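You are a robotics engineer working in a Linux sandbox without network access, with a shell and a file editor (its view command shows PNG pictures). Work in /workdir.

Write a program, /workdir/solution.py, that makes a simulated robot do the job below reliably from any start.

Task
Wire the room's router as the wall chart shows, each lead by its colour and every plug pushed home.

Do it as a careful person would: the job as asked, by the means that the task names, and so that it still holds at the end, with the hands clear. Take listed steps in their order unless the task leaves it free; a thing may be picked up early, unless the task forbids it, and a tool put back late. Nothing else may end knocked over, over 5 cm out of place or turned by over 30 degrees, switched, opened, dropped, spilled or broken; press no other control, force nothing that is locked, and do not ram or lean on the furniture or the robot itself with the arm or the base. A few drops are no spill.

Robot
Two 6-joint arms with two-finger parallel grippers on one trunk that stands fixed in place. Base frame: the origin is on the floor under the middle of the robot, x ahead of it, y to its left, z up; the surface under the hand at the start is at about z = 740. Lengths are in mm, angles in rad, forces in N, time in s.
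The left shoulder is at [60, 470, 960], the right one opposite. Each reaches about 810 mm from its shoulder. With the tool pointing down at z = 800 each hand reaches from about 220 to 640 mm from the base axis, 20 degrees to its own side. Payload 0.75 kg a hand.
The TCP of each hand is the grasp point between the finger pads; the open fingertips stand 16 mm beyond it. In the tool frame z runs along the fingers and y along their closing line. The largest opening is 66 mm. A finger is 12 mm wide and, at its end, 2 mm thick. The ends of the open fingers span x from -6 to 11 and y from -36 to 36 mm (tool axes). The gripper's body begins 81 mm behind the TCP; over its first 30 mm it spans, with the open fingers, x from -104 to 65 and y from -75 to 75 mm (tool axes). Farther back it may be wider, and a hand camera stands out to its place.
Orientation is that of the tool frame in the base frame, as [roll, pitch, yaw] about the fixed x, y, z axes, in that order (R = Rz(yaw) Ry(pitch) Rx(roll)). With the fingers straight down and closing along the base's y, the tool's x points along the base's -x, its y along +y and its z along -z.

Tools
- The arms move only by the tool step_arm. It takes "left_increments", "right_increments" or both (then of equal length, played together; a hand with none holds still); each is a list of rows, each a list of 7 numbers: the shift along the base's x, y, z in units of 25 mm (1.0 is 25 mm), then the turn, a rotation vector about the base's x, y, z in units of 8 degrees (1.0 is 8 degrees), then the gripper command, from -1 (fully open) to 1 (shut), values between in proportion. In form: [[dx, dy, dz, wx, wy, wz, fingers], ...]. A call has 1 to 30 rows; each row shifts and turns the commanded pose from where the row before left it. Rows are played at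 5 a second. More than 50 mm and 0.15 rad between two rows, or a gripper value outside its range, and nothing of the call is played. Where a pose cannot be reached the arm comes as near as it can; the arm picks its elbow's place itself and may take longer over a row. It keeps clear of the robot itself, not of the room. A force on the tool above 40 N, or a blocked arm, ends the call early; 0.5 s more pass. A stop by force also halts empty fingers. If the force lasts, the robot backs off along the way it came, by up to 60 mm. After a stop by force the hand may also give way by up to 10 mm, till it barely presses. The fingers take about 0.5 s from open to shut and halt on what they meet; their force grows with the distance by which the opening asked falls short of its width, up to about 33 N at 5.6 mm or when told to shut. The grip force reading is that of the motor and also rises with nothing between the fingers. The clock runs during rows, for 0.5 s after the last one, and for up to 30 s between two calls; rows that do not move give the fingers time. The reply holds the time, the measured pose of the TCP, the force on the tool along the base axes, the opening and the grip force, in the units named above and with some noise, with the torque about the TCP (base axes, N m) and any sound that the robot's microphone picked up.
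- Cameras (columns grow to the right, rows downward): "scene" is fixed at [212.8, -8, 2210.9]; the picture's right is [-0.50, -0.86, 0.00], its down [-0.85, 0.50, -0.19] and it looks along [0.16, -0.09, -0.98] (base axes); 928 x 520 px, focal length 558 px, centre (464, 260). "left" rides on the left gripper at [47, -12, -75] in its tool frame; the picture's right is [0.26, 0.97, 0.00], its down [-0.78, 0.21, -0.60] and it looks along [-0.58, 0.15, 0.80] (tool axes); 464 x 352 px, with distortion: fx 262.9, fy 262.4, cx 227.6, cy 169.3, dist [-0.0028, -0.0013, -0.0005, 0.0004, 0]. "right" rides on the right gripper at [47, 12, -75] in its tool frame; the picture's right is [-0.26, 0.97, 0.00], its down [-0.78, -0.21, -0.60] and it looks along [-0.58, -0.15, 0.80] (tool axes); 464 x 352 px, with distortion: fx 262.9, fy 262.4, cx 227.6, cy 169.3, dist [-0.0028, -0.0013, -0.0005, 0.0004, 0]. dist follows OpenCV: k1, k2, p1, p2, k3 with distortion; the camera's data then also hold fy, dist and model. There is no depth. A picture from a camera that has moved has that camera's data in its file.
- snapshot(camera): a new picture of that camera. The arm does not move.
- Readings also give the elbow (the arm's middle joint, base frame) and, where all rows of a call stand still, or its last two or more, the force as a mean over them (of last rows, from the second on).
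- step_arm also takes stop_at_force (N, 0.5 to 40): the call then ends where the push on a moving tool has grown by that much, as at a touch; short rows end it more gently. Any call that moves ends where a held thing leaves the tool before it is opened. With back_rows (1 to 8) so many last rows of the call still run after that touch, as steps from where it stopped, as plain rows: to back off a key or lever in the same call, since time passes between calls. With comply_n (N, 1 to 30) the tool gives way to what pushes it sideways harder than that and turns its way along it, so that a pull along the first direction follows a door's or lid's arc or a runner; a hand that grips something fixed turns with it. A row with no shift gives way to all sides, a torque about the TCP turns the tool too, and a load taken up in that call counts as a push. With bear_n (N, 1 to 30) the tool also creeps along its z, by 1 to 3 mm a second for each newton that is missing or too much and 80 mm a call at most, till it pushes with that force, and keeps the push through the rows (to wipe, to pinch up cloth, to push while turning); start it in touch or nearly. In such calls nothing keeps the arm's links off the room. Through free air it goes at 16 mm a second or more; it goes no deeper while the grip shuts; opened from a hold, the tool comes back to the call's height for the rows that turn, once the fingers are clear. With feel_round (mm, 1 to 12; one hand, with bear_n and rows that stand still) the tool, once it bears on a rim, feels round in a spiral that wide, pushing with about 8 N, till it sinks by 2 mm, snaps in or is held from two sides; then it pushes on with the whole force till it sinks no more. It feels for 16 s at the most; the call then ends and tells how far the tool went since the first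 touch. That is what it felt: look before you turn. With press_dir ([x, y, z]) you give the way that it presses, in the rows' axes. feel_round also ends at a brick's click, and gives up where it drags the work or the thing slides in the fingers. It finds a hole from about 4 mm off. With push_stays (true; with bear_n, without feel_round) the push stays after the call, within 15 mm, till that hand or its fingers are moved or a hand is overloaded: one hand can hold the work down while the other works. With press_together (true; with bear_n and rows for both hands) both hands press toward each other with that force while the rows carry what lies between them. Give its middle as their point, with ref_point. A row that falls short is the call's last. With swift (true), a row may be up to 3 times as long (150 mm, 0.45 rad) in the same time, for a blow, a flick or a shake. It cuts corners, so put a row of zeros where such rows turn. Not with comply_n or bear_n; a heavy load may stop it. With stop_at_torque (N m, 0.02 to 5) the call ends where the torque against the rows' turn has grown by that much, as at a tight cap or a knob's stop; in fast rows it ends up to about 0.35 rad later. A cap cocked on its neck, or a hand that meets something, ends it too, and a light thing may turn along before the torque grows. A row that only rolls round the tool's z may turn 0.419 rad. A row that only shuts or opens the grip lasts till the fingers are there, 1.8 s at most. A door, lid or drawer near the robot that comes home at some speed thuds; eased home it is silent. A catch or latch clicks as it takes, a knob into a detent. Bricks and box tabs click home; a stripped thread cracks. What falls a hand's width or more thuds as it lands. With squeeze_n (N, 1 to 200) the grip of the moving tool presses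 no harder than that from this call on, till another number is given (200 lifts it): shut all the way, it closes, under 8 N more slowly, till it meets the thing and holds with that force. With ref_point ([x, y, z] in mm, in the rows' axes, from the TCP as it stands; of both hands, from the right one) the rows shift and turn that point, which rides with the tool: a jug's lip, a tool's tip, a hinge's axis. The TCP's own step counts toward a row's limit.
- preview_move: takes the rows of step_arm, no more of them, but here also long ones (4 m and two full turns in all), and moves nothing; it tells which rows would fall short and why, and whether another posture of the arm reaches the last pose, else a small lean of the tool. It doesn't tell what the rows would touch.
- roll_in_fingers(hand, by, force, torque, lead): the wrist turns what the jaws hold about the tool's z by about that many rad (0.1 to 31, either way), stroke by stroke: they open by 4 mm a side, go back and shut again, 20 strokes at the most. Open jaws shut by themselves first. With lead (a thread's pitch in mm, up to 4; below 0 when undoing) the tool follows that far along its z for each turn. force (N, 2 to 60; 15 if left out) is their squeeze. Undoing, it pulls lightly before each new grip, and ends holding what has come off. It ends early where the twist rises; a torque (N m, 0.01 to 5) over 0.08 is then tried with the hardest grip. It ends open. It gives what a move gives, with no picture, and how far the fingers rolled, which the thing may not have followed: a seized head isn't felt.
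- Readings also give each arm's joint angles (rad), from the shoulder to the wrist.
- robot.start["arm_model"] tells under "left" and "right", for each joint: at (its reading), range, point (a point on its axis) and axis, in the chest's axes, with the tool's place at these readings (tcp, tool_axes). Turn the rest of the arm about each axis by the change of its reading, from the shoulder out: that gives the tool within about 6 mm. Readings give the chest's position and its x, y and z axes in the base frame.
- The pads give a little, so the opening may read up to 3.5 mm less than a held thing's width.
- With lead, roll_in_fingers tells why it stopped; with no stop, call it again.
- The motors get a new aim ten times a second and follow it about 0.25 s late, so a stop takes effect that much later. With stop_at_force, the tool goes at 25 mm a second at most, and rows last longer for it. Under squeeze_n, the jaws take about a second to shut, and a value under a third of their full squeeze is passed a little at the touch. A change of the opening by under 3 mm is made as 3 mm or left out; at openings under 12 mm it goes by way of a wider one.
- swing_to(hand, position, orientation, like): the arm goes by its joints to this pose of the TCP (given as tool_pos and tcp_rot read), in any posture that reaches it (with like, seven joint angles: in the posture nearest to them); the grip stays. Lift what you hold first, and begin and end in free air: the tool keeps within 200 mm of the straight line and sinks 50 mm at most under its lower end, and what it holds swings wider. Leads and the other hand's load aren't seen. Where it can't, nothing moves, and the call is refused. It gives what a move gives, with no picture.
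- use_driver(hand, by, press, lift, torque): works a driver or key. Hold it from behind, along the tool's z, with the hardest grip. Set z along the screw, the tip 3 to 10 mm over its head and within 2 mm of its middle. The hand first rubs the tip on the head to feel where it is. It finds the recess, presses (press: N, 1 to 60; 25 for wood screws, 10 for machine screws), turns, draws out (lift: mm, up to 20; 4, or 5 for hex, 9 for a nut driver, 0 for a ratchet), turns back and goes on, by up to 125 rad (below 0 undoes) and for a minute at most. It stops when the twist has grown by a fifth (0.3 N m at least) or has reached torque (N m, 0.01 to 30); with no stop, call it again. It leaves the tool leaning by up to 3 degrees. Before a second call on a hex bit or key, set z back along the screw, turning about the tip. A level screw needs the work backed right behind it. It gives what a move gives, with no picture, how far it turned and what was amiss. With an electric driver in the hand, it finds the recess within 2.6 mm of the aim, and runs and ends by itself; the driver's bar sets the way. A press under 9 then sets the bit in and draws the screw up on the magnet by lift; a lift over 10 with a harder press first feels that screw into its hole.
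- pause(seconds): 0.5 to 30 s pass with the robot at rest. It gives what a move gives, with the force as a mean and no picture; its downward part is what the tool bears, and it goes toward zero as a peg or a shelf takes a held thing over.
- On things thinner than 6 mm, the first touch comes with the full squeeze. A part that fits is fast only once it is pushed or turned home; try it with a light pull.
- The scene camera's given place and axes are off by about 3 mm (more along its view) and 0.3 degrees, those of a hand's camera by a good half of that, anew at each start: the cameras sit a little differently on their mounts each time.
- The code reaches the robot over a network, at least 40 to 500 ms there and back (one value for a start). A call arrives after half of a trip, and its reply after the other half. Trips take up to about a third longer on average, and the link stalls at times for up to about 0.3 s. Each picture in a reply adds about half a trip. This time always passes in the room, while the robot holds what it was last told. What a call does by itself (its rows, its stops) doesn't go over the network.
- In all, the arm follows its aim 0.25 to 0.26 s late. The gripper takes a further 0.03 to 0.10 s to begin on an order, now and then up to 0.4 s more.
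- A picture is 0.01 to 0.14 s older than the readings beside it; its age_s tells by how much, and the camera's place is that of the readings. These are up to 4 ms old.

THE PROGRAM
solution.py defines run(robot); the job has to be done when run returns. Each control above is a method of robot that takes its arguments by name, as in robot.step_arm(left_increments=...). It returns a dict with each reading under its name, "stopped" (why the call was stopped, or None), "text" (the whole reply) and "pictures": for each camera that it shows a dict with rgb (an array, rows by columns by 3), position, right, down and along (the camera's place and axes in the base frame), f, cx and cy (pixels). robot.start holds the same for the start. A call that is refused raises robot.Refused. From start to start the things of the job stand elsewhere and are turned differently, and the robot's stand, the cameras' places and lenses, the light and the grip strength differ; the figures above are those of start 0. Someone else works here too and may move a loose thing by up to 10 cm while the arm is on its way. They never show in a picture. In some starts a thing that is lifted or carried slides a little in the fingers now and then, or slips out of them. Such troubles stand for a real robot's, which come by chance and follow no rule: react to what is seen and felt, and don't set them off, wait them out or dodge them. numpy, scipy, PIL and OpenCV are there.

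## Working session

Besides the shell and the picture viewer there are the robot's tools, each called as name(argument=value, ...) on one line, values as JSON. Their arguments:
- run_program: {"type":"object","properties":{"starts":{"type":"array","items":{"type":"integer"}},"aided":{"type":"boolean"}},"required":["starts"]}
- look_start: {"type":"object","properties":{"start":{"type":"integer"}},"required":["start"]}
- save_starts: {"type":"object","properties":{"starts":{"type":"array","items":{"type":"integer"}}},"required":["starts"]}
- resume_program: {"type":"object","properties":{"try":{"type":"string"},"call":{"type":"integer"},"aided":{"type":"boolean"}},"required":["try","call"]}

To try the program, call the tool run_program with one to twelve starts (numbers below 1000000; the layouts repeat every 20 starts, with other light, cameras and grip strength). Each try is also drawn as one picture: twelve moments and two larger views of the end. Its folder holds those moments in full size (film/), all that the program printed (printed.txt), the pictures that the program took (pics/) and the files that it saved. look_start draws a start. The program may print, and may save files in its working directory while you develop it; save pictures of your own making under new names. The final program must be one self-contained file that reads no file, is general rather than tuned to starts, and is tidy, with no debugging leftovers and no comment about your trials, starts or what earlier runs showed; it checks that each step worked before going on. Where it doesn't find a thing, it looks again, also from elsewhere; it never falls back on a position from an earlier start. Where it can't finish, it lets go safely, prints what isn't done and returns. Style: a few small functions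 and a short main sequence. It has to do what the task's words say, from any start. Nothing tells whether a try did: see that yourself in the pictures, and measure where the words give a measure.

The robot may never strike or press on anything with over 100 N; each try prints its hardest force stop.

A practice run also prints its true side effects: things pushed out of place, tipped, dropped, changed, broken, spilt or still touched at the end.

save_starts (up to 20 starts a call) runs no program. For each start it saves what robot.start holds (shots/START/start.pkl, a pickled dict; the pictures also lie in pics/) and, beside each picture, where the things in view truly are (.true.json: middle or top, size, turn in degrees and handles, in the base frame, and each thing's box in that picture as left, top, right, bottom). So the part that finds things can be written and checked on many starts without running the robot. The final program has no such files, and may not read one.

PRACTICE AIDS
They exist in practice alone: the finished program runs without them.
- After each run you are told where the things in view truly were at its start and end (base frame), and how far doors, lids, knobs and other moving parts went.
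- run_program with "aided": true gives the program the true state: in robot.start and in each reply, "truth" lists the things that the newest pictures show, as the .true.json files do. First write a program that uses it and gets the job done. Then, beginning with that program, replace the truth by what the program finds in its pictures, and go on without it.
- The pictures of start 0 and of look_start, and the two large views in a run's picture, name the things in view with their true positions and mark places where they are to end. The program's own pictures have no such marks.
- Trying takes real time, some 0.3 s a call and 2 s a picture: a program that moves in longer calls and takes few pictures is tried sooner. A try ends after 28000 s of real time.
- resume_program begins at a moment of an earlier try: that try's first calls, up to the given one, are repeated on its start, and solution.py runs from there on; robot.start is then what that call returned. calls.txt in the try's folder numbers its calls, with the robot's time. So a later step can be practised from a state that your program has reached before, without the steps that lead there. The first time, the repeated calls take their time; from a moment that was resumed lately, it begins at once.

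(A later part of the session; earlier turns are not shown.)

```bash
cd /workdir; wc -l src/*.py; cat src/p1.py
```

```text
  318 src/p1.py
  128 src/p2.py
   95 src/p3.py
  156 src/p5.py
  224 src/p6.py
   33 src/z_dev.py
  954 total
"""Wires the router as the wall chart shows.

Places are in the table frame unless said otherwise: the origin lies on the table under the middle of the
router's front, x runs into the devices, y to the left and z up. Lengths are in mm.
"""
from collections import namedtuple

import cv2
import numpy as np
from scipy.optimize import least_squares
from scipy.spatial.transform import Rotation

SIDE = {"left": 1, "right": -1}
X, Y, Z = np.eye(3)

# ---------------------------------------------------------------- the devices

Device = namedtuple("Device", "y width depth lettering")  # lettering: 1 light on dark, -1 dark on light
Socket = namedtuple("Socket", "device word y")
Label = namedtuple("Label", "socket centre up size")

DEVICES = {"data outlet": Device(345, 70, 70, -1), "power supply": Device(215, 70, 110, 1),
           "router": Device(0, 240, 130, -1), "access point": Device(-215, 72, 100, -1),
           "TV receiver": Device(-360, 100, 120, 1)}
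SOCKETS = [Socket("data outlet", "NET", 345), Socket("power supply", "DC", 215), Socket("router", "NET", 84),
           Socket("router", "DC", 28), Socket("router", "AP", -28), Socket("router", "TV", -84),
           Socket("access point", "AP", -215), Socket("TV receiver", "TV", -360)]
DEVICE_HEIGHT, SOCKET_HEIGHT = 62.4, 28.0
FRONT_LABELS = [Label(s, np.array([0, s.y, 51.6]), Z, 8.9) for s in SOCKETS]
TOP_LABELS = [Label(s, np.array([14.2, s.y, DEVICE_HEIGHT]), X, 11.0) for s in SOCKETS]

# Letter: (advance, outlines as x, y, x, y, ...) in hundredths of the letter's height.
GLYPHS = {
    "N": (105, [[71, 0, 28, 77, 28, 0, 10, 0, 10, 100, 34, 100, 77, 22, 77, 100, 95, 100, 95, 0]]),
    "E": (97, [[10, 0, 10, 100, 88, 100, 88, 84, 31, 84, 31, 59, 84, 59, 84, 43, 31, 43, 31, 16, 91, 16, 91, 0]]),
    "T": (89, [[55, 84, 55, 0, 34, 0, 34, 84, 2, 84, 2, 100, 87, 100, 87, 84]]),
    "D": (105, [[10, 0, 10, 100, 55, 100, 85, 87, 99, 51, 88, 17, 58, 0],
                [31, 16, 31, 84, 55, 83, 72, 72, 78, 51, 71, 27, 52, 16]]),
    "C": (105, [[56, 15, 73, 20, 83, 34, 101, 27, 84, 6, 56, -1, 19, 12, 6, 50, 19, 88, 56, 101, 84, 94, 100, 74,
                 81, 69, 72, 81, 56, 85, 34, 76, 27, 50, 35, 24]]),
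    "A": (105, [[80, 0, 72, 26, 33, 26, 25, 0, 4, 0, 40, 100, 65, 100, 101, 0], [52, 85, 38, 41, 67, 41]]),
    "P": (97, [[10, 0, 10, 100, 60, 100, 82, 92, 92, 68, 82, 44, 58, 35, 31, 35, 31, 0],
               [31, 51, 31, 84, 58, 83, 71, 68, 60, 52]]),
    "V": (97, [[59, 0, 38, 0, 1, 100, 23, 100, 49, 17, 74, 100, 96, 100]]),
}

# ---------------------------------------------------------------- arm geometry

UPPER_ARM, FOREARM, HAND = 305.94, 300.0, 200.0
FLANGE_TO_TOOL = np.array([[0, 0, 1.0], [0, 1, 0], [-1, 0, 0]])
# Outline of the open finger at +y as its camera sees it, in the tool frame: inner edge, tip, outer edge.
FINGER = np.array([[-14.0, 33, -52], [-3.5, 33, 17], [6.8, 33, 16.5], [6.8, 34.5, 16.5], [18, 61, -44]])


def turn(axis, angle):
    """Rotation matrix about the x, y or z axis (0, 1, 2)."""
    i, j = (axis + 1) % 3, (axis + 2) % 3
    m = np.eye(3)
    m[i, i] = m[j, j] = np.cos(angle)
    m[j, i], m[i, j] = np.sin(angle), -np.sin(angle)
    return m


def tool_axes(heading, tilt):
    """Fingers down, leaning by tilt towards the heading and closing across it (degrees)."""
    return turn(2, np.radians(heading)) @ turn(1, -np.radians(tilt)) @ np.diag([-1.0, 1, -1])


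def shoulder(hand):
    return np.array([60.0, 470 * SIDE[hand], 960])


def forward(hand, joints):
    """Place and axes of the tool in the base frame, and a point and direction of each joint's axis."""
    place, axes, hinges = shoulder(hand), np.eye(3), []
    for angle, axis, length in zip(joints, (2, 1, 1, 0, 1, 0), (0, UPPER_ARM, FOREARM, 0, 0, HAND)):
        hinges.append((place, axes[:, axis]))
        axes = axes @ turn(axis, angle)
        place = place + length * axes[:, 0]
    return place, axes @ FLANGE_TO_TOOL, hinges


def inverse(hand, place, axes):
    """Joint angles, elbow up, for a pose in the base frame; the arm is stretched out if it is too far."""
    wrist = place - HAND * axes[:, 2] - shoulder(hand)
    span = np.linalg.norm(wrist)
    waist, rise = np.arctan2(wrist[1], wrist[0]), np.arcsin(wrist[2] / span)
    upper = rise + np.arccos(min(1, (UPPER_ARM ** 2 + span ** 2 - FOREARM ** 2) / (2 * UPPER_ARM * span)))
    fore = rise - np.arccos(min(1, (FOREARM ** 2 + span ** 2 - UPPER_ARM ** 2) / (2 * FOREARM * span)))
    rest = (turn(2, waist) @ turn(1, -fore)).T @ axes @ FLANGE_TO_TOOL.T
    return np.r_[waist, -upper, upper - fore, Rotation.from_matrix(rest).as_euler("XYX")]


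def read_pose(reply, hand):
    return np.array(reply[hand + "_tool_pos"], float), Rotation.from_euler("xyz", reply[hand + "_tcp_rot"]).as_matrix()


def camera_pose(picture):
    return np.array(picture["position"], float), np.array([picture[k] for k in ("right", "down", "along")], float).T


# ---------------------------------------------------------------- calibration

class Calibration:
    """Where the table frame lies for one arm, and how far its joint readings and its camera's mount are off."""
    EXPECTED = np.r_[525, 0, 740, np.zeros(12)]
    SPREAD = np.r_[12, 300, 3, np.radians([1.2, 0.6, 0.7, 1.7, 1.7, 3]), 2, 2, 2, np.radians([0.25, 0.25, 0.25])]

    def __init__(self, hand, start):
        self.hand = hand
        self.values = self.EXPECTED.copy()
        self.origin, self.offsets, self.mount_shift, self.mount_turn = np.split(self.values, [3, 9, 12])
        self.sightings = {}  # for each viewpoint: the view, points in the table frame, their pixels
        self.fingertips = None  # a view, points in the tool frame, their pixels
        place, axes = read_pose(start, hand)
        eye, eye_axes = camera_pose(start["pictures"][hand])
        self.mount = axes.T @ (eye - place), axes.T @ eye_axes

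    def tool(self, joints):
        """True pose of the tool at these joint readings."""
        place, axes, _ = forward(self.hand, joints + self.offsets)
        return place - self.origin, axes

    def joints(self, place, axes):
        """Joint readings at which the tool truly has this pose."""
        return inverse(self.hand, place + self.origin, axes) - self.offsets

    def eye(self):
        """True pose of the camera in the tool frame."""
        return self.mount[0] + self.mount_shift, cv2.Rodrigues(self.mount_turn)[0] @ self.mount[1]

    def add(self, view, points, found):
        """Takes in that these points appear at the found places; a newer view from nearby replaces an older one."""
        cell = tuple(np.round(forward(self.hand, view.joints)[0] / 60))
        self.sightings[cell] = view, np.array(points), view.project(found)
        self.fit()

    def fit(self):
        def misfit(scaled):
            self.values[:] = self.EXPECTED + scaled * self.SPREAD
            tip_view, tips, tip_pixels = self.fingertips
            seen = [view.project(points) - pixels for view, points, pixels in self.sightings.values()]
            seen = np.concatenate(seen + [tip_view.project_held(tips) - tip_pixels]).ravel() / 0.4
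            return np.r_[seen / (1 + seen ** 2 / 4) ** 0.25, scaled]

        misfit(least_squares(misfit, (self.values - self.EXPECTED) / self.SPREAD, method="lm", ftol=1e-4).x)


class View:
    """A picture of a hand's camera, placed by the calibration as it now stands."""

    def __init__(self, calibration, picture):
        self.calibration = calibration
        self.rgb = np.asarray(picture["rgb"], np.float32)
        self.grey = self.rgb.mean(axis=2)
        self.focal = np.array([picture["f"], picture.get("fy", picture["f"])])
        self.centre = np.array([picture["cx"], picture["cy"]])
        self.dist = np.array(picture.get("dist", np.zeros(5)), float)
        eye, eye_axes = camera_pose(picture)
        mount, mount_axes = calibration.mount
        axes = eye_axes @ mount_axes.T
        self.joints = inverse(calibration.hand, eye - axes @ mount, axes)

    def pose(self):
        place, axes = self.calibration.tool(self.joints)
        eye, eye_axes = self.calibration.eye()
        return place + axes @ eye, axes @ eye_axes

    def pixels(self, points, place, axes):
        rays = (np.asarray(points, float) - place) @ axes
        flat = np.clip(rays[..., :2] / np.maximum(rays[..., 2:], 1), -2, 2)
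        square = (flat ** 2).sum(axis=-1, keepdims=True)
        k1, k2, p1, p2, k3 = self.dist
        tangent = np.array([p2, p1])
        radial = 1 + square * (k1 + square * (k2 + square * k3)) + 2 * (flat * tangent).sum(axis=-1, keepdims=True)
        return self.centre + self.focal * (flat * radial + square * tangent)

    def project(self, points):
        return self.pixels(points, *self.pose())

    def project_held(self, points):
        """Pixels of points given in the tool frame."""
        return self.pixels(points, *self.calibration.eye())

    def fingers(self):
        return [self.project_held(FINGER * [1, side, 1]) for side in (1, -1)]

    def clear(self):
        """1 where the picture is not hidden by the open fingers."""
        hidden = np.zeros(self.grey.shape, np.uint8)
        for outline in self.fingers():
            ends = [outline[tip] + 4 * (outline[end] - outline[tip]) for end, tip in ((-1, -2), (0, 1))]
            cv2.fillPoly(hidden, [np.round(np.vstack([outline, ends])).astype(np.int32)], 1)
        return 1.0 - cv2.dilate(hidden, np.ones((9, 9))).astype(np.float32)

    def sample(self, image, points):
        return cv2.remap(image, self.project(points).astype(np.float32), None, cv2.INTER_LINEAR)


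def grid(centre, across, down, half_width, half_height, step):
    """Points of a plane as rows and columns of a picture."""
    columns, rows = (np.arange(-round(half / step), round(half / step) + 1) * step for half in (half_width, half_height))
    return centre + columns[None, :, None] * across + rows[:, None, None] * down


def draw(outlines, shape):
    """Filled outlines (pixels) with soft edges."""
    fine = np.zeros((shape[0] * 8, shape[1] * 8), np.uint8)
    cv2.fillPoly(fine, [np.round(np.asarray(o) * 8 + 3.5).astype(np.int32) for o in outlines], 255)
    return cv2.resize(fine, shape[::-1], interpolation=cv2.INTER_AREA).astype(np.float32) / 255


def peak(scores):
    """Best score and its place (column, row) from the map's middle, between the pixels; 0 if it is on the rim."""
    row, column = np.unravel_index(scores.argmax(), scores.shape)
    place = np.array([column, row]) - (np.array(scores.shape[::-1]) - 1) / 2
    if not (0 < row < scores.shape[0] - 1 and 0 < column < scores.shape[1] - 1):
        return 0.0, place
    for i, (a, b, c) in enumerate((scores[row, column - 1:column + 2], scores[row - 1:row + 2, column])):
        place[i] += (a - c) / (2 * (a - 2 * b + c) - 1e-9)
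    return float(scores[row, column]), place


def sight_fingertips(views):
    """Adds both fingertips, which stay dark in all pictures of one hand, to the calibration."""
    view = views[0]
    brightest = np.max([v.grey for v in views], axis=0)
    pixels = []
    for outline in view.fingers():
        tip = outline[1:3].mean(axis=0)
        column, row = np.round(tip).astype(int)
        patch = brightest[row - 40:row + 41, column - 40:column + 41]
        dark, light = np.percentile(patch, [10, 60])
        shape = cv2.GaussianBlur(draw([outline - [column - 22, row - 22]], (45, 45)), (0, 0), 0.8)
        shade = np.clip((light - patch) / (light - dark), 0.2, 0.8).astype(np.float32)
        score, shift = peak(cv2.matchTemplate(shade, shape, cv2.TM_CCOEFF_NORMED))
        if score < 0.85:
            return False
        pixels.append(tip + shift)
    tips = FINGER[1:3].mean(axis=0) * np.array([[1, 1, 1], [1, -1, 1]])
    view.calibration.fingertips = view, tips, np.array(pixels)
    view.calibration.fit()
    return True


def word_picture(word, height):
    """The word, so many pixels high, in the middle of a narrow margin."""
    outlines, pen = [], 0
    for letter in word:
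        advance, shapes = GLYPHS[letter]
        outlines += [np.reshape(shape, (-1, 2)) + [pen, 0] for shape in shapes]
        pen += advance
    half = np.round(np.array([pen / 2 + 15, 75]) * height / 100).astype(int)
    return draw([(o - [pen / 2, 50]) * [1, -1] * height / 100 + half for o in outlines], tuple(2 * half[::-1] + 1))


def word_scores(view, points, label, step):
    """How well the label's word matches at each place of a plane, whatever shadows fall on it."""
    patch = np.log(view.sample(view.grey, points) + 8) * DEVICES[label.socket.device].lettering
    stroke = 2 * round(0.22 * label.size / step) + 1
    ink = cv2.morphologyEx(patch, cv2.MORPH_TOPHAT, np.ones((stroke, stroke)))
    blur = 0.8 / np.maximum(label_scale(view, label), 0.3) / step
    word = cv2.GaussianBlur(word_picture(label.socket.word, label.size / step), (0, 0), blur[0], sigmaY=blur[1])
    return cv2.matchTemplate(ink, word, cv2.TM_CCOEFF_NORMED)


def label_scale(view, label):
    """Pixels to the mm, across and up the label."""
    middle, *beside = view.project(label.centre + np.array([0 * Y, Y, label.up]))
    return np.linalg.norm(beside - middle, axis=1)


def find_label(view, label, reach):
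    """Where on its face the label appears, if it does within reach of its place."""
    step = 0.4
    points = grid(label.centre, -Y, -label.up, reach + label.size * 1.7, reach + label.size * 0.8, step)
    score, shift = peak(word_scores(view, points, label, step))
    return label.centre - step * (shift[0] * Y + shift[1] * label.up) if score > 0.7 else None


def sight_labels(view):
    """Adds the labels that are in plain sight to the calibration, and tells how many they were."""
    clear, seen = view.clear(), []
    for label in FRONT_LABELS + TOP_LABELS:
        face = grid(label.centre, Y, label.up, label.size * 0.55 * len(label.socket.word), label.size * 0.6, 2)
        if label_scale(view, label).min() * label.size > 5 and view.sample(clear, face).min() > 0.99:
            found = find_label(view, label, 12)
            if found is not None:
                seen.append((label.centre, found))
    if seen:
        view.calibration.add(view, *zip(*seen))
    return len(seen)


def find_row(view):
    """Seeks the row of labels on the devices' tops, wherever it stands to the side, and fits the calibration."""
    step, best = 1.0, (0, [])
    for skew in np.radians([-6, -3, 0, 3, 6]):
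        across, down = -turn(2, skew)[:, 1], -turn(2, skew)[:, 0]
        pivot = np.array([TOP_LABELS[0].centre[0], view.pose()[0][1], DEVICE_HEIGHT])
        maps = []
        for label in TOP_LABELS:
            centre = pivot - across * (label.centre[1] - pivot[1])
            points = grid(centre, across, down, 380, 70, step)
            scores = word_scores(view, points, label._replace(centre=pivot), step)
            top, left = (np.array(points.shape[:2]) - scores.shape) // 2
            scores = np.pad(scores, ((top, top), (left, left))) * (view.sample(view.clear(), points) > 0.99)
            maps.append((label, points, scores))
        votes = sum(np.maximum(cv2.dilate(scores, np.ones((7, 15))) - 0.5, 0) for _, _, scores in maps)
        row, column = np.unravel_index(votes.argmax(), votes.shape)
        if votes.max() > best[0]:
            near = np.s_[max(row - 3, 0):row + 4, max(column - 7, 0):column + 8]
            best = votes.max(), [(label.centre, points[near].reshape(-1, 3)[scores[near].argmax()])
                                 for label, points, scores in maps if scores[near].max() > 0.62]
    if len(best[1]) < 3:
        return False
    view.calibration.add(view, *zip(*best[1]))
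    return True
```

```bash
cd /workdir; cat src/p2.py src/p3.py
```

```text
# ---------------------------------------------------------------- finding plugs

Plug = namedtuple("Plug", "colour place heading score")  # place: the middle of its body; heading: of its nose, degrees
Shape = namedtuple("Shape", "half_length width nose")

COLOURS = ("blue", "green", "yellow", "black")
LYING_HEIGHT = 7.0
TABLE_FRONT, TABLE_LEFT, TABLE_RIGHT = -290, 455, -440


def shape_of(colour):
    return Shape(15, 14, 10) if colour == "black" else Shape(14, 16, 14)


def box(low, high):
    return np.array(np.meshgrid(*zip(low, high))).reshape(3, -1).T


def cone(*rings):
    """Points round the x axis, for each (x, radius)."""
    angles = np.linspace(0, 2 * np.pi, 12, endpoint=False)
    return np.array([[x, radius * np.cos(a), radius * np.sin(a)] for x, radius in rings for a in angles])


def plug_solids(colour):
    """Body, sleeve and the start of the cable; then the nose and more cable, which may look like anything."""
    half, width, nose = shape_of(colour)
    body = cone((-half, 6.9), (half, 6.9)) if colour == "black" else box((-half, -7.8, -6.8), (half, 7.8, 6.8))
    return ([body, cone((-half, 4), (-half - 11, 2.6)), cone((-half - 11, 2), (-half - 22, 2))],
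            [cone((half + 2.5, 3), (half + nose, 3)), cone((-half - 22, 4), (-half - 30, 4))])


def device_solids(margin):
    return [box((-margin, d.y - d.width / 2 - margin, 0), (d.depth, d.y + d.width / 2 + margin, DEVICE_HEIGHT))
            for d in DEVICES.values()]


def table_pixels(view, also_hidden=()):
    """1 where neither fingers nor devices nor the given solids stand before the table."""
    hidden = np.zeros(view.grey.shape, np.uint8)
    for solid in [*device_solids(1), *also_hidden]:
        cv2.fillConvexPoly(hidden, cv2.convexHull(np.round(view.project(solid)).astype(np.int32)), 1)
    return view.clear() * (1 - hidden)


def colour_maps(view):
    """For each colour of lead, how much each pixel looks like it; a plug stands out from the table by about 1."""
    spots = grid(np.array([-140, 0, 0]), Y, X, 430, 130, 8)
    table = np.median(view.sample(view.rgb, spots)[view.sample(table_pixels(view), spots) > 0.99], axis=0)
    red, green, blue = np.log(cv2.GaussianBlur(view.rgb, (0, 0), 0.6) / table + 0.05).transpose(2, 0, 1)
    tints = {"blue": (blue - red - 0.25) / 0.5, "green": (green - np.maximum(red, blue) - 0.1) / 0.3,
             "yellow": (np.minimum(red, green + 0.15) - blue - 0.35) / 0.5}
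    maps = {colour: np.clip(tint, 0, 1).astype(np.float32) for colour, tint in tints.items()}
    maps["black"] = (np.max([red, green, blue], axis=0) / -1.3).astype(np.float32)
    return maps


def evidence(view, also_hidden=()):
    """For each colour its map, and the pixels that count: those that nothing hides, not even another lead."""
    maps, seen = colour_maps(view), table_pixels(view, also_hidden)
    others = {colour: np.max([maps[c] for c in COLOURS if c not in (colour, "black")], axis=0) for colour in COLOURS}
    return {colour: (maps[colour], seen * (others[colour] < 0.5)) for colour in COLOURS}


def slopes(image):
    smooth = cv2.GaussianBlur(image, (0, 0), 0.8)
    return np.dstack([cv2.Sobel(smooth, cv2.CV_32F, 1, 0, scale=0.125), cv2.Sobel(smooth, cv2.CV_32F, 0, 1, scale=0.125)])


def plug_edges(colour, place, heading, eye, step):
    """The edges of a plug as seen from the eye, on the level plane through its place."""
    half = round(52 / step)
    drawn = []
    for solids in plug_solids(colour):
        layers = []
        for solid in solids:
            rays = place + solid @ turn(2, np.radians(heading)).T - eye
            flat = eye + rays * (place[2] - eye[2]) / rays[:, 2:] - place
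            layers.append(draw([cv2.convexHull((half - flat[:, 1::-1] / step).astype(np.float32))], (2 * half + 1,) * 2))
        drawn.append(np.max(layers, axis=0))
    edges = slopes(drawn[0]) * (1 - drawn[1] * (1 - drawn[0]))[..., None]
    return edges / np.linalg.norm(edges, axis=2).sum()


def fit_plug(view, colour, maps, place, headings, step, reach):
    """The plug that fits best within reach of a place, at one of the headings; its score is the share of edges seen."""
    eye = view.pose()[0]
    tint, seen = (view.sample(m, grid(place, -Y, -X, 52 + reach, 52 + reach, step)) for m in maps)
    edges = slopes(tint)
    edges *= seen[..., None] / np.hypot(np.linalg.norm(edges, axis=2, keepdims=True), 0.06)
    plugs = []
    for heading in headings:
        score, shift = peak(cv2.matchTemplate(edges, plug_edges(colour, place, heading, eye, step), cv2.TM_CCORR))
        plugs.append(Plug(colour, place - step * np.r_[shift[::-1], 0], (heading + 180) % 360 - 180, score))
    return max(plugs, key=lambda plug: plug.score)


def find_plugs(view, colours, also_hidden=()):
    """The plugs of these colours that lie on the table in plain sight."""
    spots = grid(np.array([-125, (TABLE_LEFT + TABLE_RIGHT) / 2, LYING_HEIGHT]), -Y, -X,
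                 (TABLE_LEFT - TABLE_RIGHT) / 2, 165, 2)
    maps, plugs = evidence(view, also_hidden), []
    for colour in colours:
        tint, seen = (view.sample(m, spots) for m in maps[colour])
        bulk = cv2.blur(cv2.morphologyEx(tint * seen, cv2.MORPH_TOPHAT, np.ones((15, 15))) * seen, (6, 6))
        for _ in range(10):
            row, column = np.unravel_index(bulk.argmax(), bulk.shape)
            if bulk[row, column] < 0.45:
                break
            cv2.circle(bulk, (int(column), int(row)), 9, 0, -1)
            rough = fit_plug(view, colour, maps[colour], spots[row, column], np.arange(-180, 180, 12), 1.6, 18)
            if rough.score > 0.4:
                headings = rough.heading + np.add.outer([0, 180], np.arange(-8, 9, 2)).ravel()
                plugs.append(fit_plug(view, colour, maps[colour], rough.place, headings, 0.8, 6))
    return distinct([plug for plug in plugs if plug.score > 0.5])


def distinct(plugs):
    """The best sighting of each plug, best first."""
    kept = []
    for plug in sorted(plugs, key=lambda p: -p.score):
        if not any(k.colour == plug.colour and distance(k.place, plug.place) < 20 for k in kept):
            kept.append(plug)
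    return kept


def distance(a, b):
    return float(np.linalg.norm(np.subtract(a, b)[:2]))
# ---------------------------------------------------------------- moving

OPEN, NARROW = 66.0, 30.0
PAD = np.array([1.5, 0, 16.5])  # the middle of the fingers' ends, in the tool frame


class Setback(Exception):
    """A step did not work out; the table is looked over anew."""


class Arm:
    """One arm. Its joints are soft and stick, so the command has to lead the readings."""
    SLACK = np.array([0.003, 0.013, 0.008, 0.003, 0.004, 0.002])  # rad that a moving joint trails its command
    STIFFNESS = np.array([78, 350, 300, 62, 150, 12]) * 1000  # N mm / rad

    def __init__(self, robot, hand):
        self.robot, self.hand = robot, hand
        self.calibration = Calibration(hand, robot.start)
        self.joints = inverse(hand, *read_pose(robot.start, hand))
        self.lead = np.zeros(6)
        self.opening = self.width = OPEN
        self.force = np.zeros(3)
        self.sounds = []

    def pose(self):
        return self.calibration.tool(self.joints)

    def reaches(self, place, axes):
        """Whether the pose can be had with the elbow and the wrist well bent."""
        _, _, elbow, roll, wrist, spin = self.calibration.joints(place, axes)
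        return 0.42 < elbow < 2.45 and 0.33 < wrist < 2.0 and abs(roll) < 1.9 and abs(spin) < 2.7

    def send(self, change, pace=30, rest=1):
        """Changes the commanded joint angles, the tool going straight and at most so many mm a row."""
        aim = self.joints + self.lead
        (here, axes, _), (there, new_axes, _) = forward(self.hand, aim), forward(self.hand, aim + change)
        whole = np.r_[(there - here) / 25, Rotation.from_matrix(new_axes @ axes.T).as_rotvec(degrees=True) / 8]
        count = 1 + int(np.pi / 2 * max(np.linalg.norm(whole[:3]) * 25 / pace, np.linalg.norm(whole[3:]) / 0.9))
        shares = [*np.diff(-np.cos(np.linspace(0, np.pi, count + 1))) / 2, *[0] * rest]
        rows = [[*(whole * share).tolist(), 1 - 2 * self.opening / OPEN] for share in shares]
        self.lead = self.lead + change
        for first in range(0, len(rows), 30):
            self.take(self.robot.step_arm(**{self.hand + "_increments": rows[first:first + 30]}))

    def take(self, reply):
        joints = inverse(self.hand, *read_pose(reply, self.hand))
        self.lead, self.joints = self.lead - (joints - self.joints), joints
        self.width, self.force = reply[self.hand + "_width"], np.array(reply[self.hand + "_ft_force"])
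        self.sounds += [line for line in reply["text"].splitlines() if line.startswith("heard")]
        if reply["stopped"]:
            self.lead = np.zeros(6)
            raise Setback(f"the {self.hand} arm was stopped: {reply['stopped']}")

    def step_to(self, place, axes, pace=30):
        """One go at a pose, with each joint's slack taken up the way that it has to turn."""
        way = self.calibration.joints(place, axes) - self.joints
        lead = np.where(abs(way) > 5e-4, np.sign(way) * self.SLACK, self.lead)
        self.send(way + lead - self.lead, pace)

    def move(self, place, axes, pace=30, within=6.0):
        """Goes to a pose in free air."""
        for _ in range(3):
            self.step_to(place, axes, pace)
            self.lead = np.clip(self.lead, -self.SLACK, self.SLACK)
            if np.linalg.norm(self.pose()[0] - place) < within:
                break

    def grip(self, opening):
        self.opening = opening
        self.send(np.zeros(6), rest=4)

    def picture(self):
        return View(self.calibration, self.robot.snapshot(camera=self.hand)["pictures"][self.hand])

    def look(self):
        """A picture with the fingers open; the labels in it refine the calibration."""
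        view = self.picture()
        sight_labels(view)
        return view

    def held(self, point):
        """Where a point of the tool frame is."""
        place, axes = self.pose()
        return place + axes @ point

    def rates(self, point):
        """Changes of command that press a held point along x with 1 N and that move it 1 mm; the mm in that 1 N."""
        place, axes, hinges = forward(self.hand, self.joints + self.calibration.offsets)
        motion = np.array([np.r_[np.cross(axis, place + axes @ point - pivot), axis] for pivot, axis in hinges]).T
        press = motion[0] / self.STIFFNESS
        return press, np.linalg.solve(motion, np.eye(6)[0]), motion[0] @ press

    def relax(self):
        """Takes the command back to where the arm is, so that it no longer presses."""
        self.send(-self.lead, pace=10)
```

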